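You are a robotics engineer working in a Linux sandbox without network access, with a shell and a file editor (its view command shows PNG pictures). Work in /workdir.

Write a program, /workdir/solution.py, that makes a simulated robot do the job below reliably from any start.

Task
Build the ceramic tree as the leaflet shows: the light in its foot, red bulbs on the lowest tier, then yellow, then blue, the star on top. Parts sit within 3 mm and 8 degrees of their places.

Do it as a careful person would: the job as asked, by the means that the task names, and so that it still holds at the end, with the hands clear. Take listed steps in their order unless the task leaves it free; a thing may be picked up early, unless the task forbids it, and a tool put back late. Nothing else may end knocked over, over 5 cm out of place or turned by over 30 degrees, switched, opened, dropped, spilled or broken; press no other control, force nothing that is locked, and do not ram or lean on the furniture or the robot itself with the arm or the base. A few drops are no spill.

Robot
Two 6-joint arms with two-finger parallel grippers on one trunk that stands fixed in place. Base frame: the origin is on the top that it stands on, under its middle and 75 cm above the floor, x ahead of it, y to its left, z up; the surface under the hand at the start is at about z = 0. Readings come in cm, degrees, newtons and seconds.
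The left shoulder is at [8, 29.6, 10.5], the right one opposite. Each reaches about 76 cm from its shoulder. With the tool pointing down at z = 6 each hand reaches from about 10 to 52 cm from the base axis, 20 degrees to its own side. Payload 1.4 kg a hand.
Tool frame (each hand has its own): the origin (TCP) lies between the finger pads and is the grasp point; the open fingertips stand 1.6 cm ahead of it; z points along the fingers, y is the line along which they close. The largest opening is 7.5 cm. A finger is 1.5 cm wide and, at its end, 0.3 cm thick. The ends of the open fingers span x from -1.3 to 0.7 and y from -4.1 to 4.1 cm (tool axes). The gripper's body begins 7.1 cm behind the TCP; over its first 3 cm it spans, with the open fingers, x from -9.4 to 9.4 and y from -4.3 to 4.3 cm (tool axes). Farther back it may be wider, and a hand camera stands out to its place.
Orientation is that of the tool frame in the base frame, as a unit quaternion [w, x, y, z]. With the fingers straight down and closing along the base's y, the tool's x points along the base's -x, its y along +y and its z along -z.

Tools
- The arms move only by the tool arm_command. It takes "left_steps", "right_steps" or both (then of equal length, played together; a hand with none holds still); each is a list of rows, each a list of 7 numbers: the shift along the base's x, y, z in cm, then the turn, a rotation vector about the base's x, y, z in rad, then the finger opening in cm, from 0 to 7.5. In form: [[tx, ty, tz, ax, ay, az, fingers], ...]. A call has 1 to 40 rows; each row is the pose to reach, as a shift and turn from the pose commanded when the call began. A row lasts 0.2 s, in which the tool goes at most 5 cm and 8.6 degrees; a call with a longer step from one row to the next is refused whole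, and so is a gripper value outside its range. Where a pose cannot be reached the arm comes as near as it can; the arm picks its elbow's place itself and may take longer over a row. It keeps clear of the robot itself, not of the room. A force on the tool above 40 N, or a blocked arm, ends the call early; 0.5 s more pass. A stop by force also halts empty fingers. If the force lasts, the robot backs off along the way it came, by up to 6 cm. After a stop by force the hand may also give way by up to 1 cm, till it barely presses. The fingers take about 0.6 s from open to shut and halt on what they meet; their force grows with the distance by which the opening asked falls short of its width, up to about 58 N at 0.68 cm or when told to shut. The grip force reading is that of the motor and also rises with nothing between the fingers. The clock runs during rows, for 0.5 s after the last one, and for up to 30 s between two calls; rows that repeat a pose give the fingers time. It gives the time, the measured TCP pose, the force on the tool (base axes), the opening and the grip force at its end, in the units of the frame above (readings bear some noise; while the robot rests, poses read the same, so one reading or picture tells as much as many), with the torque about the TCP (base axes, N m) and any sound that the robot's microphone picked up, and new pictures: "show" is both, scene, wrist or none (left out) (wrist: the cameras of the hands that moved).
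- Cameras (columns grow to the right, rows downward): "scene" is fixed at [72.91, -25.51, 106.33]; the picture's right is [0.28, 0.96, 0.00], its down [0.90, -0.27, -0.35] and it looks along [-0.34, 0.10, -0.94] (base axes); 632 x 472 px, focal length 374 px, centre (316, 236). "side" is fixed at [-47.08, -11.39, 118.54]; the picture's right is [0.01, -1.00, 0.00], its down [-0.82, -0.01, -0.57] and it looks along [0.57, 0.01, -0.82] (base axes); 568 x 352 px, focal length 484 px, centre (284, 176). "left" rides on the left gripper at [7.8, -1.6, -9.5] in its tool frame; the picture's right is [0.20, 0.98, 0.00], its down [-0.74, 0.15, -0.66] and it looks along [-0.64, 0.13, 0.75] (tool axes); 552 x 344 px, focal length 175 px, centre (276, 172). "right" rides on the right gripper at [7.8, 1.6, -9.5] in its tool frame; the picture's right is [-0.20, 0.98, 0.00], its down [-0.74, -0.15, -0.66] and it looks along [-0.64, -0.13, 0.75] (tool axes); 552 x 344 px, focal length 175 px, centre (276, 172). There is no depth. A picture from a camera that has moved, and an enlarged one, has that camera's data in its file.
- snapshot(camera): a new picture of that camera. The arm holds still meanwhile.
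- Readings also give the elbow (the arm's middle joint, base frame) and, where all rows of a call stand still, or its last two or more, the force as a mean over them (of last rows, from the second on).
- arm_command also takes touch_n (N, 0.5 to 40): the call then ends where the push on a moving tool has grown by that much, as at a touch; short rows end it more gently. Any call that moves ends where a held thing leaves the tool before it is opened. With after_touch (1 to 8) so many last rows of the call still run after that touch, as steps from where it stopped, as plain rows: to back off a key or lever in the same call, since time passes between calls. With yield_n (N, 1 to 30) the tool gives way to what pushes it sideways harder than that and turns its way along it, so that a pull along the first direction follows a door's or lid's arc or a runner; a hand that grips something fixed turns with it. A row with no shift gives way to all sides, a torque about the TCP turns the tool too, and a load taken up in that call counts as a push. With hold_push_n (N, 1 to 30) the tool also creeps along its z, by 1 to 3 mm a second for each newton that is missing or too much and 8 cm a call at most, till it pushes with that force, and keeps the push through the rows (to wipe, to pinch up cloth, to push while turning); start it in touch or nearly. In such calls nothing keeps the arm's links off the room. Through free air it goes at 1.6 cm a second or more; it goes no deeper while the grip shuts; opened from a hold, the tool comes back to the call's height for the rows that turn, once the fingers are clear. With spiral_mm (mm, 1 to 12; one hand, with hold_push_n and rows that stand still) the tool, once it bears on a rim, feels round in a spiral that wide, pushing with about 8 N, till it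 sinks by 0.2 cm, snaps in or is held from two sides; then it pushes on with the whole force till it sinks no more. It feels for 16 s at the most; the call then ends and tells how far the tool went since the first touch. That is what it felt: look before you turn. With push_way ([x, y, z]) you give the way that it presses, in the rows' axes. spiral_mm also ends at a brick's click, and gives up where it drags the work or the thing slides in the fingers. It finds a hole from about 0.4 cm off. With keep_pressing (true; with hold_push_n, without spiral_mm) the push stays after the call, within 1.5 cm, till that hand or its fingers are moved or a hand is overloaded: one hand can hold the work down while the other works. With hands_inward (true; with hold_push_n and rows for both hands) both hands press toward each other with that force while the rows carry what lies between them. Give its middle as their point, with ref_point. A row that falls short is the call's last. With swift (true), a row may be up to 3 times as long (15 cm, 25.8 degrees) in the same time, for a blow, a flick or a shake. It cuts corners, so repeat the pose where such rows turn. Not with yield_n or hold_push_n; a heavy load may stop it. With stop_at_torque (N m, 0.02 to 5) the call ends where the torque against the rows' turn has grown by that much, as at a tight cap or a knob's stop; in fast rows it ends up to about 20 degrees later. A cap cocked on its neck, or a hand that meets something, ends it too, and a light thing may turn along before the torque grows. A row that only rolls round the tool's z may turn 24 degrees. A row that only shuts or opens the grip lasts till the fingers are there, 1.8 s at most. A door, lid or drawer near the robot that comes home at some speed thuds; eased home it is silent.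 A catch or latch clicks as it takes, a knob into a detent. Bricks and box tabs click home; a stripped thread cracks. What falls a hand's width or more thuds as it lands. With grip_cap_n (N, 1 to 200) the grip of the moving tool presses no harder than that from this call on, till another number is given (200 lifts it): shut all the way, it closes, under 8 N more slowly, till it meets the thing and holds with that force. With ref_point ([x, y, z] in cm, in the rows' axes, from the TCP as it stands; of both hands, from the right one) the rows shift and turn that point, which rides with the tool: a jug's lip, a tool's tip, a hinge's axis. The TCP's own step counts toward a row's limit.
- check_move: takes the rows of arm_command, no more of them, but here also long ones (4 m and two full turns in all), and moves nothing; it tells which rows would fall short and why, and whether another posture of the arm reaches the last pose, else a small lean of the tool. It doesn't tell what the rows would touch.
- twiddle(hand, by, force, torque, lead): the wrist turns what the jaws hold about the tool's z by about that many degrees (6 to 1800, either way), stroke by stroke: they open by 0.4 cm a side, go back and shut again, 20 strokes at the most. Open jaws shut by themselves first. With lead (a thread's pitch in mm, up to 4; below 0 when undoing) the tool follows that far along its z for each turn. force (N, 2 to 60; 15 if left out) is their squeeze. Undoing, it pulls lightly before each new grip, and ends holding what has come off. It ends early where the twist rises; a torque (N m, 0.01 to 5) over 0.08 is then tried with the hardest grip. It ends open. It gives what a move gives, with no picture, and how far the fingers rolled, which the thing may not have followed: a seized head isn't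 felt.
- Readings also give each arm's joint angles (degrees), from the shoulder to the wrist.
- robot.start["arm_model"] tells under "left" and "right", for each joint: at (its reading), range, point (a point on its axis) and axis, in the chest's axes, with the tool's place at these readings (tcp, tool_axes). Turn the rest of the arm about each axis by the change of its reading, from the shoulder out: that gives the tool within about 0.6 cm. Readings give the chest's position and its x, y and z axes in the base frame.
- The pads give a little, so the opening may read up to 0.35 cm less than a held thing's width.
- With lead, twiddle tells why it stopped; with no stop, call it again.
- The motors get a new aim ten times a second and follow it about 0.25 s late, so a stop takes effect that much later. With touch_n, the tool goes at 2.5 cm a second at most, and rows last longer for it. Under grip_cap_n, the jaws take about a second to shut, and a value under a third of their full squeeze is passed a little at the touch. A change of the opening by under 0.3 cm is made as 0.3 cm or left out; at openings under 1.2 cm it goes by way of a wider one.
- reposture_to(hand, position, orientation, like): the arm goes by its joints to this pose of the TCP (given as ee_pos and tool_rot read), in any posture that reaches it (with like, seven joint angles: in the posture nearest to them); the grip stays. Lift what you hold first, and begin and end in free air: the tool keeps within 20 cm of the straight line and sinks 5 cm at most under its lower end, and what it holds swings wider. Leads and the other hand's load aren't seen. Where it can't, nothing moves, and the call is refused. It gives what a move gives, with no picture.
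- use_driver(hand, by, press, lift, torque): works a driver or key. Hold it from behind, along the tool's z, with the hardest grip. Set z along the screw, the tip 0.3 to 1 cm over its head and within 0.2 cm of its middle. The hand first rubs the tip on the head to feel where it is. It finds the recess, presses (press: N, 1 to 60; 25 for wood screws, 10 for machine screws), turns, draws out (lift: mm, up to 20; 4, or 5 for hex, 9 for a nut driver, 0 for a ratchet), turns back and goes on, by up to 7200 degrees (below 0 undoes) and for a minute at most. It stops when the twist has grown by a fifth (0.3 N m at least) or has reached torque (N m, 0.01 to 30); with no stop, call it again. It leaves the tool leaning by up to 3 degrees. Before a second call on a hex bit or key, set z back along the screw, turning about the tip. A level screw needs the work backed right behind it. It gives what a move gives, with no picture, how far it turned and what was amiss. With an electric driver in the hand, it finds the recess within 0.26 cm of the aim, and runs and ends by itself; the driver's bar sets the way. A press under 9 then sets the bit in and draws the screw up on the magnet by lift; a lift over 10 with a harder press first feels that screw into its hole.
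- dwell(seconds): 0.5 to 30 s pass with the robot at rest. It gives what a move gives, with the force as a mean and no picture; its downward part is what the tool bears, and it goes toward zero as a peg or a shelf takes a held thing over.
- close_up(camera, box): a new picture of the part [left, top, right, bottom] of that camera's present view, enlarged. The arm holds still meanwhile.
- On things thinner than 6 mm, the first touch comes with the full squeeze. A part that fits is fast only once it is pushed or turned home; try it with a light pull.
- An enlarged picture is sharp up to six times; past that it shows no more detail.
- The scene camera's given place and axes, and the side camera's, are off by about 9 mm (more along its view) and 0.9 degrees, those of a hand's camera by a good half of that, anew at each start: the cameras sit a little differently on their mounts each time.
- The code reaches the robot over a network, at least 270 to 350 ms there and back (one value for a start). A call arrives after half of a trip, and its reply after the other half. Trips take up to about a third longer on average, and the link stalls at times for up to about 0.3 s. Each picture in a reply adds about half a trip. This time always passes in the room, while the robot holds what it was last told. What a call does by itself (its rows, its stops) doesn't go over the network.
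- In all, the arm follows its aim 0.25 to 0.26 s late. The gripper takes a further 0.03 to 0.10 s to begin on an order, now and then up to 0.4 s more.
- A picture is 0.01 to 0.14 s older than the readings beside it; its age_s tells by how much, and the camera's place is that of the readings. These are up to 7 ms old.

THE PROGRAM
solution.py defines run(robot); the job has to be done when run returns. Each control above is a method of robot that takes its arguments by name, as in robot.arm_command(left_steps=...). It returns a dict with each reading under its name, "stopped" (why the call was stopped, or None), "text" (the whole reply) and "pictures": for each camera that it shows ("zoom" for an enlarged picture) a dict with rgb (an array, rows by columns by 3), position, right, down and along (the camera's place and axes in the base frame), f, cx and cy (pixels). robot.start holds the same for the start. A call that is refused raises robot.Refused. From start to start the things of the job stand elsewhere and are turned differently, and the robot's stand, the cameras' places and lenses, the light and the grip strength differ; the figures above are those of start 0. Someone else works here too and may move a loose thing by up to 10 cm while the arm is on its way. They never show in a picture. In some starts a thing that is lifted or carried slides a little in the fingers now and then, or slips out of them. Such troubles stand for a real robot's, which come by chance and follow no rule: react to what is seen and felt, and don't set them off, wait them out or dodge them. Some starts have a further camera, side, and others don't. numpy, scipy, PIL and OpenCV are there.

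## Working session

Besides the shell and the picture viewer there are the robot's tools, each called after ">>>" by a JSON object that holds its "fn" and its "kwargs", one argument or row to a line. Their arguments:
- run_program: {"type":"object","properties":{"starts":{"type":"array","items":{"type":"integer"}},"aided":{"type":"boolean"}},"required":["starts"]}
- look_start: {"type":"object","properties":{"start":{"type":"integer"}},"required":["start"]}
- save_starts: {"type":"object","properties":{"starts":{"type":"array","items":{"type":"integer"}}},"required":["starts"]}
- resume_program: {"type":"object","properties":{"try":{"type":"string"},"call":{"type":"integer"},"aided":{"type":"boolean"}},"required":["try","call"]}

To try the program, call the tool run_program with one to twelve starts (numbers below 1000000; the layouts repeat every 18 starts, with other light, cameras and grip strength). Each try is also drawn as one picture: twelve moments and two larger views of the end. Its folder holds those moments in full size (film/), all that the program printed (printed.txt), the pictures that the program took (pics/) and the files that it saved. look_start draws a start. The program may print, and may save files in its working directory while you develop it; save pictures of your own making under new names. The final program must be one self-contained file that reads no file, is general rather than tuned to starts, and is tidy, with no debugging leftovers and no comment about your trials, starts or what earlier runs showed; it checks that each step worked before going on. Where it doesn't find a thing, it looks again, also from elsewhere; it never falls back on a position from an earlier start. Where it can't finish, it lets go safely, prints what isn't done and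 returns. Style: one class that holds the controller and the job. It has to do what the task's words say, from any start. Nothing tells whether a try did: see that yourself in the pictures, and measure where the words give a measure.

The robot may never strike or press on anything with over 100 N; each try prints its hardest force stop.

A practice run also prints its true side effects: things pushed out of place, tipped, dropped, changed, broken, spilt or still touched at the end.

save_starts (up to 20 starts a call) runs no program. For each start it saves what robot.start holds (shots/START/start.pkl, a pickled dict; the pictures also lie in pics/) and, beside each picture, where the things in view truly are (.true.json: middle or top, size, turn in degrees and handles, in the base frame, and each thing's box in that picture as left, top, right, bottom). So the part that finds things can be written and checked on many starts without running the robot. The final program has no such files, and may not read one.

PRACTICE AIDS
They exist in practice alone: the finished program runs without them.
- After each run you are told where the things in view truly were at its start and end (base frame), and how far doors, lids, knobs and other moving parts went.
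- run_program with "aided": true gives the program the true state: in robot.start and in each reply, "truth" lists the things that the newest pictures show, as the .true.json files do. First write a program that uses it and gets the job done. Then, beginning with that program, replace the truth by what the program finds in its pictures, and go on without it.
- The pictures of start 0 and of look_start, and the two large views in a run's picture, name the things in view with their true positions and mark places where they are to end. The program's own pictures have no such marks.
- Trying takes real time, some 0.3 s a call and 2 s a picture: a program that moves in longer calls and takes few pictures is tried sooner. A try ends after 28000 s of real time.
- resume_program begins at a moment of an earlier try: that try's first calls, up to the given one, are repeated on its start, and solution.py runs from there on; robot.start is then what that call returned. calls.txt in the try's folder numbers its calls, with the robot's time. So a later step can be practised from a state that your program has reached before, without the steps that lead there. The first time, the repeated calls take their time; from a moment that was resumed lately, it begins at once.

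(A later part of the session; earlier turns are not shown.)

```bash
cd /workdir; wc -l dev/p*.py; cat dev/p1_geom.py dev/p2_things.py
```

```text
  362 dev/p1_geom.py
  222 dev/p2_things.py
  175 dev/p3_filter.py
  268 dev/p4_vision.py
  151 dev/p5_motion.py
   85 dev/p6_job.py
   80 dev/p7_plan.py
  132 dev/p8_hands.py
   69 dev/p9_job.py
 1544 total
"""Builds the ceramic tree of the leaflet with two soft arms and their cameras.

Every part is a set of convex solids whose outline is fitted to the pictures.  One
Kalman filter holds the places of the parts together with the errors of the arms and
cameras, so that a held part can be steered into its seat by sight.  Lengths are in cm.
"""
import itertools
from types import SimpleNamespace

import cv2
import numpy as np
from scipy.spatial import ConvexHull
from scipy.spatial.transform import Rotation

DEG = np.pi / 180
Z = np.array([0.0, 0.0, 1.0])


# ---------------------------------------------------------------- rigid motions

def shift(x=0.0, y=0.0, z=0.0):
    """Translations as 4x4 matrices; the arguments may be arrays."""
    place = np.stack(np.broadcast_arrays(x, y, z), -1)
    out = np.tile(np.eye(4), place.shape[:-1] + (1, 1))
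    out[..., :3, 3] = place
    return out


def turn(axis, angle):
    """Rotations about axis 0, 1 or 2 as 4x4 matrices; the angle may be an array."""
    a, b = (axis + 1) % 3, (axis + 2) % 3
    out = np.tile(np.eye(4), np.shape(angle) + (1, 1))
    out[..., a, a] = out[..., b, b] = np.cos(angle)
    out[..., b, a] = np.sin(angle)
    out[..., a, b] = -np.sin(angle)
    return out


def inverse(pose):
    out = pose.copy()
    out[..., :3, :3] = np.swapaxes(pose[..., :3, :3], -1, -2)
    out[..., :3, 3:] = -out[..., :3, :3] @ pose[..., :3, 3:]
    return out


def apply(pose, points):
    """Points (n, 3) carried by one pose or by each of many."""
    return np.asarray(points, float) @ np.swapaxes(pose[..., :3, :3], -1, -2) + pose[..., None, :3, 3]


def motion(twist):
    """The pose of a rotation vector followed by a translation."""
    out = shift(*twist[3:])
    out[:3, :3] = Rotation.from_rotvec(twist[:3]).as_matrix()
    return out


def twist_of(pose):
    return np.r_[Rotation.from_matrix(pose[:3, :3]).as_rotvec(), pose[:3, 3]]


def adjoint(pose):
    """Carries a twist from the pose's own frame into the outer one."""
    out = np.kron(np.eye(2), pose[:3, :3])
    out[3:, :3] = np.cross(pose[:3, 3], pose[:3, :3].T).T
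    return out


def length(vectors):
    return np.linalg.norm(vectors, axis=-1)


def wrap(angle, period=2 * np.pi):
    return (angle + period / 2) % period - period / 2


def yaw_of(pose):
    return np.arctan2(pose[..., 1, 0], pose[..., 0, 0])


def attitude(heading, tilt):
    """The tool pointing down, then tilted toward the heading; its camera trails behind."""
    return turn(2, heading) @ turn(1, np.pi - np.asarray(tilt))


# ---------------------------------------------------------------- arm kinematics

UPPER_ARM, FOREARM, FOREARM_RISE, WRIST = 26.4, 24.5, 6.0, 7.4
SHOULDER, FLANGE = (2.0, 0.0, 10.5), (16.63, 0.0, -4.4)
JOINT_RANGE = np.array([[-145, -60, 14.5, -88, -88, -118], [145, 118, 160, 88, 88, 118]]) * DEG
JOINT_AXES = ((2, 1), (1, 1), (1, 1), (1, 1), (2, -1), (0, 1))
JOINT_LAG = np.array([0.2, 0.38, 0.46, 0.32, 0.27, 0.26]) * DEG


def links(base, joints):
    """Frames of the six joints and of the tool, shaped (..., 7, 4, 4)."""
    steps = (shift(*base), shift(*SHOULDER), shift(z=UPPER_ARM) @ turn(1, -np.pi / 2),
             shift(FOREARM, 0, FOREARM_RISE), shift(WRIST), shift())
    frames, frame = [], np.eye(4)
    for k, (step, (axis, sign)) in enumerate(zip(steps, JOINT_AXES)):
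        frame = frame @ step @ turn(axis, sign * joints[..., k])
        frames.append(frame)
    frames.append(frame @ shift(*FLANGE) @ turn(1, np.pi / 2))
    return np.stack(frames, -3)


def tool_pose(base, joints):
    return links(base, joints)[..., 6, :, :]


def solve_joints(base, pose):
    """Elbow-up joint angles for tool poses; a pose out of reach gives a straight elbow."""
    flange = pose @ turn(1, -np.pi / 2) @ inverse(shift(*FLANGE))
    centre = flange[..., :3, 3] - base
    swing = np.arctan2(centre[..., 1], centre[..., 0])
    local = turn(2, -swing) @ flange
    side = -np.arcsin(np.clip(local[..., 1, 0], -1, 1))
    pitch = np.arctan2(-local[..., 2, 0], local[..., 0, 0])
    rest = turn(2, side) @ turn(1, -pitch) @ local
    out = length(centre[..., :2]) - WRIST * np.cos(pitch) - SHOULDER[0]
    up = centre[..., 2] + WRIST * np.sin(pitch) - SHOULDER[2]
    span, lower = np.hypot(out, up), np.hypot(FOREARM, FOREARM_RISE)

    def corner(a, b, opposite):
        return np.arccos(np.clip((a * a + b * b - opposite * opposite) / (2 * a * b), -1, 1))

    shoulder = np.arctan2(out, up) - corner(UPPER_ARM, span, lower)
    elbow = np.pi - corner(UPPER_ARM, lower, span) + np.arctan2(FOREARM_RISE, FOREARM)
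    wrist = wrap(pitch - shoulder - elbow + np.pi / 2)
    return np.stack([swing, shoulder, elbow, wrist, side, np.arctan2(rest[..., 2, 1], rest[..., 1, 1])], -1)


def joint_margin(joints):
    return np.minimum(joints - JOINT_RANGE[0], JOINT_RANGE[1] - joints).min(-1)


def spaced(base, path, step, angle):
    """Joint angles along a path such that the tool goes at most step cm and that angle between two."""
    run = np.r_[0, np.cumsum(abs(np.diff(path, axis=0)).max(1) + 1e-9)]
    marks = np.linspace(0, run[-1], 20 + int(run[-1] / (2 * DEG)))
    poses = tool_pose(base, np.stack([np.interp(marks, run, column) for column in np.transpose(path)], 1))
    moves = inverse(poses[:-1]) @ poses[1:]
    effort = np.maximum(length(moves[:, :3, 3]) / step, Rotation.from_matrix(moves[:, :3, :3]).magnitude() / angle)
    effort = np.r_[0, np.cumsum(effort + 1e-9)]
    marks = np.interp(np.linspace(0, effort[-1], int(effort[-1]) + 2), effort, marks)
    return np.stack([np.interp(marks, run, column) for column in np.transpose(path)], 1)


# ---------------------------------------------------------------- convex solids

def solid(corners, paint=None, blur=0.02, axis=None):
    """The hull of some corners.  A painted solid's outline is tracked, true to within blur.

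    axis is the (x, y) of the upright line about which a round solid looks the same when turned.
    """
    corners = np.asarray(corners, float)
    centre = (corners.min(0) + corners.max(0)) / 2
    planes = np.unique(ConvexHull(corners).equations.round(5), axis=0)
    return SimpleNamespace(corners=corners, planes=planes, centre=centre, paint=paint, blur=blur, axis=axis,
                           radius=length(corners - centre).max())


def lathe(profile, paint=None, blur=0.02, at=(0.0, 0.0), sides=28):
    """A solid of revolution about z from (radius, height) pairs."""
    angles = (np.arange(sides) + 0.5) * 2 * np.pi / sides
    grow = np.sqrt(2) if sides == 4 else 1 + (np.pi / sides) ** 2 / 3
    return solid([(at[0] + r * grow * np.cos(a), at[1] + r * grow * np.sin(a), z)
                  for r, z in profile for a in angles], paint, blur, None if sides == 4 else at)


def disc(radius, z, paint, blur=0.02, **shape):
    return lathe([(radius, z - 0.01), (radius, z)], paint, blur, **shape)


def box(xs, ys, zs, paint=None, blur=0.02):
    return solid(list(itertools.product(xs, ys, zs)), paint, blur)


def rod(start, end, radius):
    cube = np.array(list(itertools.product((-0.6, 0.6), repeat=3)))
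    ball = radius * np.vstack([cube, np.eye(3), -np.eye(3)])
    return solid(np.vstack([ball + start, ball + end]))


def cast(eye, rays, scene):
    """How far along each ray the first solid of the scene [(pose, solids)] lies, and its paint."""
    depth, paint = np.full(len(rays), np.inf), np.full(len(rays), '', object)
    units = rays / length(rays)[:, None]
    for pose, solids in scene:
        origin, local = (eye - pose[:3, 3]) @ pose[:3, :3], units @ pose[:3, :3]
        for piece in solids:
            toward = piece.centre - origin
            near = np.flatnonzero(toward @ toward - (local @ toward) ** 2 < piece.radius ** 2)
            if not len(near):
                continue
            slope = local[near] @ piece.planes[:, :3].T
            reach = -(piece.planes[:, :3] @ origin + piece.planes[:, 3]) / np.where(slope == 0, 1e-12, slope)
            enter = np.where(slope < 0, reach, -np.inf).max(1)
            hit = (enter > 0) & (enter < np.where(slope < 0, np.inf, reach).min(1)) & (enter < depth[near])
            depth[near[hit]], paint[near[hit]] = enter[hit], piece.paint
    return depth, paint


# ---------------------------------------------------------------- outlines in pictures

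# Weights on red, green and blue that make a paint brighter than what lies around it.
PAINTS = {'red': (1.0, -1.25, 0.0), 'yellow': (0.5, 0.4, -1.5), 'blue': (-0.7, -0.3, 1.1),
          'green': (-1.2, 1.2, 0.0), 'white': (0.0, 0.0, 1.0), 'dark': (-0.45, -0.35, -0.2),
          'grey': (-1.2, 0.0, 1.6), 'crease': (0.6, 0.9, 0.5), 'finger': (-0.45, -0.35, -0.2)}
# Pixels by which a glossy paint's edge shows inside its true outline.
SHEEN = {'red': 0.5, 'yellow': 0.5, 'blue': 0.35, 'dark': 0.35, 'white': -0.1}


def project(picture, points):
    """Pixels of points given in the camera's frame."""
    return picture['f'] * points[..., :2] / np.maximum(points[..., 2:], 1e-3) + (picture['cx'], picture['cy'])


def unproject(picture, pixels):
    flat = (np.asarray(pixels, float) - (picture['cx'], picture['cy'])) / picture['f']
    return np.concatenate([flat, np.ones_like(flat[..., :1])], -1)


def in_frame(picture, pixels, border=0.0):
    size = np.array(picture['rgb'].shape[1::-1])
    return ((pixels > border) & (pixels < size - border)).all(-1)


def sample(image, pixels):
    """Bilinear look-up at an (n, m, 2) array of pixels."""
    return cv2.remap(image, (pixels - 0.5).astype(np.float32), None, cv2.INTER_LINEAR,
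                     borderMode=cv2.BORDER_REPLICATE)


def outline(picture, pose, solids, scene):
    """The visible outline of painted solids at a pose; pose and scene are in the camera's frame."""
    rows = []
    for number, piece in enumerate(solids):
        corners = apply(pose, piece.corners)
        if piece.paint is None or corners[:, 2].min() < 1:
            continue
        pixels = project(picture, corners)
        first = cv2.convexHull(pixels.astype(np.float32), returnPoints=False)[:, 0]
        second = np.roll(first, -1)
        sides = pixels[second] - pixels[first]
        run = np.r_[0, np.cumsum(length(sides))]
        count = int(np.clip(run[-1] / 5, 8, 70))
        along = (np.arange(count) + 0.5) * run[-1] / count
        k = np.searchsorted(run, along) - 1
        share = (along - run[k]) / (run[k + 1] - run[k])
        point = piece.corners[first[k]] + share[:, None] * (piece.corners[second[k]] - piece.corners[first[k]])
        normal = sides[k, ::-1] * (1, -1) / length(sides[k])[:, None]
        lever = point[:, :2] if piece.axis is None else np.tile(piece.axis, (count, 1))
        rows.append(np.c_[point, normal, np.full(count, number), lever])
    rows = np.vstack(rows) if rows else np.empty((0, 8))
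    paint = np.array([piece.paint for piece in solids], object)[rows[:, 5].astype(int)]
    points = apply(pose, rows[:, :3])
    pixels = project(picture, points)
    beside = pixels + rows[:, 3:5] * np.maximum(1.0, 0.06 * picture['f'] / points[:, 2:])
    depth, behind = cast(np.zeros(3), unproject(picture, beside), scene + [(pose, solids)])
    free = depth - length(points) > np.where(behind == 'finger', 1.0, -0.25)
    keep = in_frame(picture, pixels, 3) & free & ((behind != paint) | (paint == 'crease'))
    rows, paint = rows[keep], paint[keep]
    return SimpleNamespace(points=rows[:, :3], normals=rows[:, 3:5], levers=rows[:, 6:], pixels=pixels[keep],
                           paint=paint, scale=picture['f'] / points[keep, 2], unsigned=paint == 'crease',
                           blur=np.array([piece.blur for piece in solids])[rows[:, 5].astype(int)],
                           weights=np.array([PAINTS[p] for p in paint]).reshape(-1, 3))


def find_edges(image, edge, reach):
    """For each outline point the offset in pixels of the best step along its normal, and its height."""
    steps = np.arange(-np.ceil(reach.max()) - 2, np.ceil(reach.max()) + 2.1, 0.5)
    along = edge.normals[:, ::-1] * (1, -1)
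    places = edge.pixels[:, None] + edge.normals[:, None] * steps[:, None]
    colours = sum(sample(image, places + side * along[:, None]) for side in (-1, 0, 1)) / 3
    profile = np.einsum('nkc,nc->nk', colours, edge.weights)
    fall = profile[:, :-4] - profile[:, 4:]
    fall[edge.unsigned] = abs(fall[edge.unsigned])
    steps = steps[2:-2]
    peak = (fall[:, 1:-1] >= fall[:, :-2]) & (fall[:, 1:-1] >= fall[:, 2:])
    best = (np.sqrt(np.maximum(fall[:, 1:-1], 0)) * peak
            * np.exp(-0.7 * (steps[1:-1] / reach[:, None]) ** 2)).argmax(1) + 1
    before, height, after = (fall[np.arange(len(best)), best + k] for k in (-1, 0, 1))
    fine = np.clip(0.5 * (before - after) / np.minimum(before - 2 * height + after, -1e-6), -0.5, 0.5)
    return steps[best] + 0.5 * fine + [SHEEN.get(paint, 0) for paint in edge.paint], height


def edge_rates(picture, pose, edge, directions=None):
    """Pixels by which each outline point moves along its normal per unit twist of the body."""
    directions = edge.normals if directions is None else np.tile(directions, (len(edge.points), 1))
    points = apply(pose, edge.points)
    pull = np.c_[directions, -(directions * points[:, :2]).sum(1) / points[:, 2]] * edge.scale[:, None]
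    pull = pull @ pose[:3, :3]
    spin = edge.levers[:, 0] * pull[:, 1] - edge.levers[:, 1] * pull[:, 0]
    return np.c_[np.cross(edge.points, pull)[:, :2], spin, pull]


def sweep_outline(picture, pose, spread, solids, scene, planes):
    """Tries poses on a grid within the spread (a covariance); gives the best and its score.

    planes keeps the smoothed colour planes of the picture from one call to the next.
    """
    edge = outline(picture, pose, solids, scene)
    if len(edge.points) < 10:
        return pose, 0.0
    values, vectors = np.linalg.eigh(spread)
    root = vectors * np.sqrt(np.maximum(values, 0))
    flow = np.stack([edge_rates(picture, pose, edge, way) @ root for way in np.eye(2)], 1)
    values, vectors = np.linalg.eigh(np.einsum('nia,nib->ab', flow, flow) / len(flow))
    root, flow, sigma = root @ vectors, flow @ vectors, np.sqrt(np.maximum(values, 1e-9))
    finest = 1.4 ** np.round(np.log(max(1.0, 0.13 * edge.scale.mean())) / np.log(1.4))
    centre, limits = np.zeros(6), np.where(sigma > 0.1 * sigma[-1], 3.6 * sigma, 0)
    while True:
        step = finest
        while np.prod(2 * np.floor(limits / step) + 1) > 5000:
            step *= 1.4
        counts = (limits / step).astype(int)
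        grid = centre + (np.indices(2 * counts + 1).reshape(6, -1).T - counts) * step / sigma
        grid = grid[(grid ** 2).sum(1) < max(14, centre @ centre + 1)]
        total, count = np.zeros(len(grid)), 6.0
        for paint in set(edge.paint):
            if (paint, step) not in planes:
                plane = picture['rgb'].astype(np.float32) @ np.float32(PAINTS[paint])
                planes[paint, step] = cv2.GaussianBlur(plane, (0, 0), 0.6 * step)
            some = np.flatnonzero(edge.paint == paint)
            some = some[::1 + len(some) // 60]
            places = edge.pixels[some, None] + np.swapaxes(flow[some] @ grid.T, 1, 2)
            inner, outer = (sample(planes[paint, step], places + side * step * edge.normals[some, None])
                            for side in (-1.4, 1.4))
            total += np.tanh((abs(inner - outer) if paint == 'crease' else inner - outer) / 50).sum(0)
            count += len(some)
        score = total / count - 0.01 * (grid ** 2).sum(1)
        centre, limits = grid[score.argmax()], np.minimum(limits, 1.2 * step)
        if step == finest:
            return pose @ motion(root @ centre), score.max()


def fit_outline(picture, pose, expected, spread, solids, scene):
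    """Refines a pose on the picture's edges, held by a prior (expected pose, covariance).

    Gives the pose, the picture's information matrix on it, the share of the outline that
    met an edge and the number of outline points; None where too little of it is in view.
    """
    image = cv2.GaussianBlur(picture['rgb'].astype(np.float32), (0, 0), 0.6)
    for width in (0.3, 0.18, 0.1, 0.06):
        edge = outline(picture, pose, solids, scene)
        if len(edge.points) < 10:
            return None
        noise = np.hypot(0.35, edge.blur * edge.scale)
        reach = 1.0 + np.hypot(width, 2 * edge.blur) * edge.scale
        offsets, height = find_edges(image, edge, reach)
        rates, start = edge_rates(picture, pose, edge), twist_of(inverse(expected) @ pose)
        step = np.zeros(6)
        for tolerance in (reach / 2, reach / 4 + noise, 1.5 * noise, 1.5 * noise):
            weight = np.clip(height / 20, 0, 1) / noise ** 2 / (1 + ((offsets - rates @ step) / tolerance) ** 2) ** 2
            information = 0.25 * (rates.T * weight) @ rates
            pull = 0.25 * (rates.T * weight) @ (offsets + rates @ start)
            step = spread @ np.linalg.solve(np.eye(6) + information @ spread, pull) - start
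        pose = pose @ motion(step)
    met = (abs(offsets - rates @ step) < 2.5 * noise) & (height > 10)
    return SimpleNamespace(pose=pose, information=information, count=len(met),
                           share=np.average(met, weights=np.where(edge.unsigned, 0.4, 1.0)))


def colour_masks(rgb):
    """Where each of the parts' colours shows."""
    red, green, blue = cv2.split(cv2.GaussianBlur(rgb.astype(np.float32), (0, 0), 0.7))
    return {'green': (green > 1.06 * red + 2) & (green > blue),
            'white': (blue > 0.78 * red) & (blue > 100) & (red > 0.95 * green),
            'yellow': (blue < 0.45 * green) & (green > 0.62 * red) & (red > 80),
            'red': (red > 1.75 * green) & (red > 75),
            'blue': (blue > 1.25 * red + 4) & (blue > 1.1 * green + 4)}


def white_balance(rgb):
    """Gains that give the table's wood its usual colour."""
    pixels = rgb.reshape(-1, 3)[::7].astype(float)
    wood = pixels[(pixels[:, 0] > 1.12 * pixels[:, 1]) & (pixels[:, 0] > 1.5 * pixels[:, 2]) & (pixels[:, 0] > 80)]
    return (190, 158, 111) / np.median(wood, 0) if len(wood) > 500 else np.ones(3)


def blobs(mask):
    """The convex outlines of a mask's patches, largest first."""
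    closed = cv2.morphologyEx(mask.astype(np.uint8), cv2.MORPH_CLOSE, np.ones((3, 3)))
    _, labels, stats, _ = cv2.connectedComponentsWithStats(closed)
    for label in 1 + np.argsort(-stats[1:, 4])[:40]:
        left, top, width, height, area = stats[label]
        if area >= 14:
            inside = np.argwhere(labels[top:top + height, left:left + width] == label)[:, ::-1] + (left, top)
            yield hull_of((hull_of(inside)[:, None] + [(0, 0.5), (1, 0.5), (0.5, 0), (0.5, 1)]).reshape(-1, 2))


def hull_of(pixels):
    return cv2.convexHull(np.float32(pixels))[:, 0]


def middle_of(hull):
    moments = cv2.moments(hull)
    return np.float32([moments['m10'], moments['m01']]) / max(moments['m00'], 1e-9)


def likeness(first, second):
    """The overlap of two convex outlines laid middle on middle, from 0 to 1."""
    common = cv2.intersectConvexConvex(first - middle_of(first), second - middle_of(second))[0]
    return common / (cv2.contourArea(first) + cv2.contourArea(second) - common)


# ---------------------------------------------------------------- the things

SPIGOT, SOCKET_TOP, PEG, BOARD_TOP = 1.6, 1.76, 1.07, 1.7
WALL, TABLE_DEPTH = 21.0, 80.0
GAPE = 1.6
QUARTER = np.pi / 2
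TURNS = np.arange(24) * np.pi / 12
LYING = shift(z=0.6) @ turn(1, QUARTER) @ shift(z=-1.8)


def model(solids, colour=None, **traits):
    """A kind of thing.  Traits of a part: the height of the fingertips on it (grip), its width
    and the force there, how deep it goes into its seat, and the turn after which its grip repeats."""
    corners = np.vstack([piece.corners for piece in solids])
    tinted = [piece.corners for piece in solids if piece.paint in (colour, 'grey', 'crease')]
    traits = {'period': 0, 'parting': GAPE, 'pegged': False, 'seats': {}, 'rests': shift()[None], **traits}
    return SimpleNamespace(solids=solids, corners=corners, colour=colour, tinted=np.vstack(tinted) if colour else None,
                           height=corners[:, 2].max(), radius=length(corners[:, :2]).max(), **traits)


def spigot(half, foot):
    top = foot + SPIGOT
    return [lathe([(half, foot), (half, top - 0.25), (half - 0.25, top)], 'crease', 0.05, sides=4),
            disc(half + 0.03, top - 0.28, 'crease', 0.05, sides=4)]


def tier(profile, half, ring, phase, bulb_kind, next_kind):
    top = profile[-1][1]
    places = ring * np.c_[np.cos(phase + TURNS[::6]), np.sin(phase + TURNS[::6])]
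    solids = [lathe([(profile[0][0] - 0.35, 0)] + profile, 'green', 0.1)] + spigot(half, top)
    for at in places:
        solids += [lathe([(0.772, 0.26), (0.772, SOCKET_TOP - 0.04), (0.73, SOCKET_TOP - 0.01)], 'white', at=at),
                   disc(0.286, SOCKET_TOP, 'dark', at=at)]
    return model(solids, 'green', grip=top + 0.3, width=2 * half, force=40, depth=SPIGOT, period=QUARTER,
                 rests=turn(2, TURNS[:6]),
                 seats={bulb_kind: shift(*places.T, SOCKET_TOP - PEG), next_kind: shift(z=[top])})


def tip():
    """The tree's tip.  Its sixteen boughs don't tell which way the square socket beneath them is turned."""
    bough = [(middle + r * np.cos(a), r * np.sin(a), z) for a in TURNS[::2]
             for middle, r, z in ((2.5, 0.45, 0), (2.52, 0.51, 0.5), (1.82, 0.4, 1.8))]
    solids = [solid(apply(turn(2, k * QUARTER / 4), bough), 'green', 0.03) for k in range(16)]
    solids += [lathe([(2.5, 0), (1.9, 1.8)]), lathe([(2.18, 1.9), (1.16, 3.47)], 'green', 0.05),
               lathe([(0.875, 3.47), (0.875, 5.02), (0.8, 5.1)], 'crease'), disc(0.31, 5.11, 'dark')]
    return model(solids, 'green', grip=3.95, width=1.78, force=30, depth=SPIGOT, period=QUARTER / 4,
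                 seats={'star': shift(z=[4.1])})


def peg(colour):
    return lathe([(0.157, 0), (0.239, 0.17), (0.239, PEG)], colour)


def bulb(colour):
    return model([peg(colour), lathe([(0.59, PEG), (0.6, 2.25), (0.475, 2.85), (0.097, 3.7)], colour)], colour,
                 grip=PEG + 0.25, width=1.2, force=20, depth=PEG, parting=0.6, pegged=True,
                 rests=np.concatenate([shift()[None], turn(2, TURNS) @ LYING]))


def star():
    solids = [peg('yellow'), lathe([(0.51, 1.0), (0.51, 2.5)], 'yellow')]
    for angle in np.arange(5) * 72 * DEG:
        kite = [(r * np.sin(angle + side), 3.04 + r * np.cos(angle + side))
                for r, side in ((0, 0), (1.95, 0), (0.91, -36 * DEG), (0.91, 36 * DEG))]
        solids.append(solid([(x, y, z) for x, z in kite for y in (-0.385, 0.385)], 'yellow', 0.03))
    return model(solids, 'yellow', grip=2.65, width=0.8, force=20, depth=1.0, period=np.pi, pegged=True,
                 rests=shift(z=BOARD_TOP - 1.0) @ turn(2, TURNS[:12]))


def board():
    """The peg board; the star's hole is its origin."""
    holes = np.array([(0, 0)] + list(itertools.product(4.6 + 3.7 * np.arange(4), (-3.7, 0, 3.7))))
    return model([box((-2.6, 18.3), (-5.7, 5.7), (0, BOARD_TOP))]
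                 + [disc(0.29, BOARD_TOP + 0.01, 'dark', 0.03, at=at) for at in holes], holes=holes)


def leaflet():
    """The leaning sheet with its green drawings, and the wall behind it."""
    sheet = turn(1, 32 * DEG)
    drawings = np.array([(-5.2, 22.5, 2.1), (-15.1, 21.2, 2.0), (15.1, 13.0, 2.3), (5.0, 12.4, 2.0), (-5.1, 11.8, 2.2),
                         (-15.1, 11.2, 2.0), (15.1, 2.8, 1.9), (-5.1, 4.2, 2.2), (-15.2, 4.5, 3.3)])
    face = apply(sheet, list(itertools.product([0], (-21, 21), (0, 29.7))))
    solids = [solid(np.vstack([face, [(17, -21, 0), (17, 21, 0)]])), box((WALL, 60), (-200, 200), (0, 200))]
    solids += [solid(apply(sheet @ shift(-0.05, y, z) @ turn(1, QUARTER), disc(r, 0, None).corners), 'green', 0.3)
               for y, z, r in drawings]
    paper = list(itertools.product([0], (-19.7, -10.3, 0, 10.3, 19.7), (2.5, 12, 21))) + [(0, 5, 6.5), (0, 5, 24.5)]
    return model(solids, green=apply(sheet, np.c_[np.zeros(9), drawings[:, :2]]), white=apply(sheet, paper),
                 neither=np.vstack([apply(sheet, [(0, 15, 22)]), [(-2, y, 0) for y in range(-18, 19, 9)]]))


MODELS = {
    'foot': model([lathe([(6.62, 0), (6.62, 1.18)]), lathe([(6.62, 1.18), (4.3, 2.15)], 'white'),
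                   lathe([(4.3, 2.15), (3.9, 4.0)], 'dark'), disc(3.9, 4.01, 'crease', 0.05),
                   disc(1.58, 5.61, 'crease', 0.05)] + spigot(2.28, 4.0), 'white',
                  grip=4.3, width=4.56, force=50, depth=0, period=QUARTER,
                  seats={'light': shift(z=[4.4]), 'large tier': shift(z=[4.0])}),
    'light': model([lathe([(1.5, 0), (1.5, 2.08)], 'grey'), disc(1.5, 2.09, 'crease'),
                    lathe([(0.8, 2.08), (0.65, 2.27), (0.1, 2.6)], 'yellow', 0.05)], 'white',
                   grip=1.3, width=3.0, force=25, depth=1.2),
    'large tier': tier([(6.87, 0.36), (5.92, 2.0), (4.42, 4.4)], 1.79, 7.19, QUARTER / 2, 'red bulb', 'medium tier'),
    'medium tier': tier([(5.49, 0.28), (4.76, 1.8), (3.41, 4.0)], 1.39, 5.79, 0, 'yellow bulb', 'small tier'),
    'small tier': tier([(4.19, 0.25), (3.52, 1.8), (2.51, 3.6)], 1.03, 4.49, QUARTER / 2, 'blue bulb', 'tip'),
    'tip': tip(),
    'red bulb': bulb('red'), 'yellow bulb': bulb('yellow'), 'blue bulb': bulb('blue'),
    'star': star(), 'board': board(), 'leaflet': leaflet()}

# The leaflet's steps: which kind of part goes onto which.
STEPS = [(guest, host) for host in MODELS for guest in MODELS[host].seats]


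# ---------------------------------------------------------------- the robot's shape

# A finger by stations along it: z, x of its front and back edge, thickness.
FINGER = np.array([(1.21, 0.74, -0.28, 0.28), (1.0, 0.72, -0.55, 0.32), (-0.05, 0.7, -1.7, 0.53),
                   (-1.44, 0.74, -2.84, 0.76), (-5.4, 0.73, -6.04, 2.42)])
PINCH = np.array([0.15, 0.0, 0.8])
GRIPPER = [box((-9.4, 0.8), (-4.6, 4.6), (-8.5, -5.4)), rod((-4.4, 0, -9), (-4.4, 0, -19), 3.6)]
LIMBS = [[lathe([(5.0, 0), (5.0, 14)], sides=8)], [rod((0, 0, 0), (0, 0, UPPER_ARM), 4.2)],
         [rod((0, 0, 0), (4, 0, FOREARM_RISE), 4.2), rod((4, 0, FOREARM_RISE), (FOREARM, 0, FOREARM_RISE), 3.8)],
         [rod((0, 0, 0), (WRIST, 0, 0), 4.5)]]
STAND = [lathe([(4.8, 0), (4.8, 5.5)], sides=12), rod((0, 0, 5), (-19, 0, 59), 2.8),
         rod((-16, -4, 68), (-16, 4, 68), 7.0)] + [box((2.4, 9.6), (y - 10, y + 10), (0, 0.6)) for y in (-30, 30)]


def fingers(opening):
    return [solid([(x, side * (opening / 2 + y), z) for z, front, back, thickness in stations
                   for x in (front, back) for y in (0.028 - 0.043 * z, thickness)], 'finger', blur)
            for side in (-1, 1) for stations, blur in ((FINGER[:4], 0.02), (FINGER[3:], 0.05))]


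def hand_balls(opening, lens):
    """Balls (x, y, z, radius) that cover the hand, the bulky parts with some room to spare."""
    finger = [(0.6, 1.07, 0.14), (-0.2, 1.07, 0.14), (0.55, 0.55, 0.2), (-0.85, 0.5, 0.2), (0.45, -0.05, 0.27),
              (-1.45, -0.1, 0.27), (0.35, -1.44, 0.4), (-1.05, -1.44, 0.4), (-2.45, -1.44, 0.4), (0.1, -3.0, 0.8),
              (-1.7, -3.2, 0.8), (-3.5, -3.2, 0.8), (-0.2, -4.8, 1.2), (-2.6, -4.8, 1.2), (-5.0, -4.9, 1.2)]
    return np.array([(x, side * (opening / 2 + r), z, r) for x, z, r in finger for side in (-1, 1)]
                    + [(x, y, -7.0, 2.1) for x in (-7.9, -4.4, -0.7) for y in (-3.2, 0, 3.2)]
                    + [(-4.4, 0, z, 4.6) for z in (-10.5, -14, -18)]
                    + [(*(lens + (0.4, 0, -0.5)), 2.1), (4.0, lens[1] / 2, -10.5, 1.8)])


def limb_balls(frames):
    """Centres of balls of 5.5 cm radius along the upper arm, the forearm and the wrist."""
    return np.concatenate([apply(frames[:, 1], np.outer((12, 19, UPPER_ARM), Z)),
                           apply(frames[:, 2], [(x, 0, FOREARM_RISE) for x in (4, 11, 18, FOREARM)]),
                           frames[:, None, 4, :3, 3]], 1)


def part_balls(part):
    """Balls that fill a part, in its own frame."""
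    radius = min(part.radius, 1.2)
    reach = part.radius - radius
    rings = [(r * np.cos(a), r * np.sin(a), radius, radius)
             for r, angles in ((reach, TURNS[::2]), (reach / 2, TURNS[::4])) if r > 0.5 for a in angles]
    return np.array(rings + [(0, 0, z, radius) for z in (radius, part.height - radius)])


def gaps(centres, radii, pose, solids, horizon):
    """For each row of balls the least gap to some solids, up to the horizon."""
    local = apply(inverse(pose), centres)
    least = np.full(local.shape[:-1], float(horizon))
    for piece in solids:
        rough = length(local - piece.centre) - piece.radius - radii
        near = rough < least
        if near.any():
            exact = (local[near] @ piece.planes[:, :3].T + piece.planes[:, 3]).max(1) - radii[near.nonzero()[-1]]
            least[near] = np.minimum(least[near], np.maximum(rough[near], exact))
    return least.min(-1)


def grasp(part, pose, tilt):
    """The tool's poses on a part at some poses, tilted from the part's axis about the line along which it closes."""
    tips = np.array([(x, 0, z) for z, *edges, _ in FINGER[:3] for x in edges])
    hold = attitude(0, tilt) @ shift(*-PINCH)
    tool = pose @ shift(z=part.grip - apply(hold, tips)[..., 2].min(-1)) @ hold
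    floor = apply(pose, part.corners)[..., 2].min(-1) + 0.17
    return shift(z=np.maximum(floor - apply(tool, tips)[..., 2].min(-1), 0)) @ tool
```

```bash
cd /workdir; cat dev/p3_filter.py
```

```text
# ---------------------------------------------------------------- the builder

SLOTS = 56
LEG = 6.0
TILTS = np.arange(-90, 91, 7.5) * DEG
JOINT_OFFSET = np.array([1.2, 1.5, 1.5, 3.0, 1.5, 3.0]) * DEG
JOINT_PLAY = 0.12 * DEG
GROUND = np.array([(x, y, 1.0) for x in range(-8, 86, 4) for y in range(-72, 73, 4)])


def spread_of(tilt, yaw, across, along):
    """The covariance of a twist from deviations in degrees and cm, about and along x, y and z."""
    return np.diag([tilt * DEG, tilt * DEG, yaw * DEG, across, across, along]) ** 2


def picture_pose(picture):
    pose = shift(*picture['position'])
    pose[:3, :3] = Rotation.from_matrix(np.c_[picture['right'], picture['down'], picture['along']]).as_matrix()
    return pose


def reading_pose(reply, name):
    pose = shift(*reply[name + '_ee_pos'])
    pose[:3, :3] = Rotation.from_quat(np.roll(reply[name + '_tool_rot'], -1)).as_matrix()
    return pose


class TreeBuilder:
    """Keeps an estimate of the scene, steers the arms by it and does the job.

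    A step that goes wrong raises RuntimeError; the job then recovers and plans anew.
    """

    def __init__(self, robot):
        self.robot = robot
        self.spread = np.zeros((6 * SLOTS, 6 * SLOTS))
        self.arms, self.cameras, self.things = [], [], []
        self.dice = np.random.default_rng(0)
        self.places = [(6.0, -30.0), (6.0, 30.0)]
        for name, side in (('left', 1), ('right', -1)):
            self.add_arm(name, side)
        for name, picture in robot.start['pictures'].items():
            arm = next((arm for arm in self.arms if arm.name == name), None)
            given = inverse(reading_pose(robot.start, name)) @ picture_pose(picture) if arm else picture_pose(picture)
            camera = self.add(self.cameras, given, spread_of(0.4, 0.4, 0.4, 0.8) * (1 if arm else 3.5), arm,
                              name=name, given=given.copy(), picture=picture, gains=white_balance(picture['rgb']))
            if arm:
                arm.camera = camera
                self.read_picture(arm, picture)

    # ------------------------------------------------------------ the estimate

    def add(self, group, pose, spread, parent=None, **traits):
        """Takes a body into the filter; its pose is told in its parent's frame."""
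        taken = {body.slot + k for body in self.arms + self.cameras + self.things for k in range(body.own.shape[1])}
        slot = min(set(range(6 * SLOTS)) - taken)
        body = SimpleNamespace(identity=object(), slot=slot, pose=pose, parent=parent, own=np.eye(6, len(spread)), **traits)
        self.spread[self.span(body)] = self.spread[:, self.span(body)] = 0
        self.loosen(body, spread)
        group.append(body)
        return body

    def add_arm(self, name, side):
        base = np.array([6.0, 30.0 * side, 0.0])
        reading = solve_joints(base, reading_pose(self.robot.start, name))
        arm = self.add(self.arms, None, np.diag(np.r_[JOINT_OFFSET, [JOINT_PLAY] * 6] ** 2), name=name, base=base,
                       errors=np.zeros(12), reading=reading, command=reading.copy(), held=None, rest=reading,
                       sag=np.zeros(6), opening=self.robot.start[name + '_grip_width'],
                       sums=np.eye(6, 7) * (0, 0, 0, 0.1, 0.1, 0.1, 0))
        self.read(arm, self.robot.start)

    def add_thing(self, kind, pose, spread):
        return self.add(self.things, pose, spread, kind=kind, model=MODELS[kind], solids=MODELS[kind].solids,
                        seat=None, sightings=0, failures=0)

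    def forget(self, thing):
        for guest in self.guests(thing):
            self.forget(guest)
        self.things.remove(thing)

    def guests(self, host):
        return [thing for thing in self.things if thing.parent is host]

    def root(self, thing):
        """The thing at the bottom of a stack."""
        return self.root(thing.parent) if thing.parent in self.things else thing

    def one(self, kind):
        """The best known thing of a kind, or None."""
        return max((thing for thing in self.things if thing.kind == kind), default=None,
                   key=lambda thing: (thing.seat is not None, len(self.guests(thing)), thing.sightings))

    @staticmethod
    def span(body):
        return slice(body.slot, body.slot + body.own.shape[1])

    def world(self, body):
        return np.eye(4) if body is None else self.world(body.parent) @ body.pose

    def rates(self, body):
        """How a body's pose, in its own frame, depends on the filter's errors."""
        if body is None:
            return np.zeros((6, 6 * SLOTS))
        rates = adjoint(inverse(body.pose)) @ self.rates(body.parent)
        rates[:, self.span(body)] += body.own
        return rates

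    def relation(self, frame, body):
        """A body's pose in another's frame, with its rates and its covariance."""
        pose = inverse(self.world(frame)) @ self.world(body)
        rates = self.rates(body) - adjoint(inverse(pose)) @ self.rates(frame)
        return pose, rates, rates @ self.spread @ rates.T

    def loosen(self, body, spread):
        self.spread[self.span(body), self.span(body)] += spread

    def nudge(self, body, twist):
        """Moves a body's estimate; its errors turn along with its frame."""
        step = motion(twist)
        body.pose = body.pose @ step
        back = np.kron(np.eye(2), step[:3, :3].T)
        self.spread[self.span(body)] = back @ self.spread[self.span(body)]
        self.spread[:, self.span(body)] = self.spread[:, self.span(body)] @ back.T

    def absorb(self, rates, spread, change, information):
        """The Kalman step, from the change that a picture has made to one relative pose."""
        cross = self.spread @ rates.T
        step = cross @ np.linalg.solve(spread, change)
        self.spread -= cross @ np.linalg.solve(np.eye(6) + information @ spread, information) @ cross.T
        self.spread = (self.spread + self.spread.T) / 2
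        for arm in self.arms:
            arm.errors += step[self.span(arm)]
            self.refresh(arm)
        for body in self.cameras + self.things:
            self.nudge(body, step[self.span(body)])

    def rehome(self, thing, parent, pose, kept, spread):
        """Hands a thing over to a new parent at a new pose; the kept projection of its error stays."""
        rates = kept @ self.relation(parent, thing)[1]
        self.spread[self.span(thing)] = rates @ self.spread
        self.spread[:, self.span(thing)] = self.spread @ rates.T
        thing.parent, thing.pose = parent, pose
        self.loosen(thing, spread)

    def refresh(self, arm):
        arm.joints = arm.reading + arm.errors[:6] + arm.errors[6:]
        arm.frames = links(arm.base, arm.joints)
        arm.pose = arm.frames[6]
        axes = np.array([sign * frame[:3, axis] for frame, (axis, sign) in zip(arm.frames, JOINT_AXES)])
        arm.own = np.tile(adjoint(inverse(arm.pose)) @ np.c_[axes, np.cross(arm.frames[:6, :3, 3], axes)].T, 2)

    def track(self, arm, pose):
        """Takes in a reading of the tool; the farther a joint has moved, the less its error is known."""
        reading = solve_joints(arm.base, pose)
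        moved = abs(reading - arm.reading)
        kept = np.r_[np.ones(6), np.exp(-(moved + 0.2 * moved.max()) / (4 * DEG))]
        self.spread[self.span(arm)] *= kept[:, None]
        self.spread[:, self.span(arm)] *= kept
        self.loosen(arm, np.diag(np.r_[[moved.max() * (0.06 * DEG) ** 2] * 6, (1 - kept[6:] ** 2) * JOINT_PLAY ** 2]))
        arm.reading, arm.errors = reading, arm.errors * kept
        self.refresh(arm)

    def read(self, arm, reply):
        arm.told, arm.width = reading_pose(reply, arm.name), reply[arm.name + '_grip_width']
        arm.solids = fingers(max(arm.width, 0.0)) + GRIPPER
        self.track(arm, arm.told)

    def read_picture(self, arm, picture):
        """Takes in a hand camera's place, which is steadier than the tool's reading but off by a constant shift."""
        seen, rows = picture_pose(picture), np.c_[arm.told[:3, :3], np.eye(3)]
        arm.sums += rows.T @ np.c_[rows, seen[:3, 3] - arm.told[:3, 3]]
        arm.camera.given[:3, 3], offset = np.linalg.solve(arm.sums[:, :6], arm.sums[:, 6]).reshape(2, 3)
        self.track(arm, shift(*-offset) @ seen @ inverse(arm.camera.given))
```

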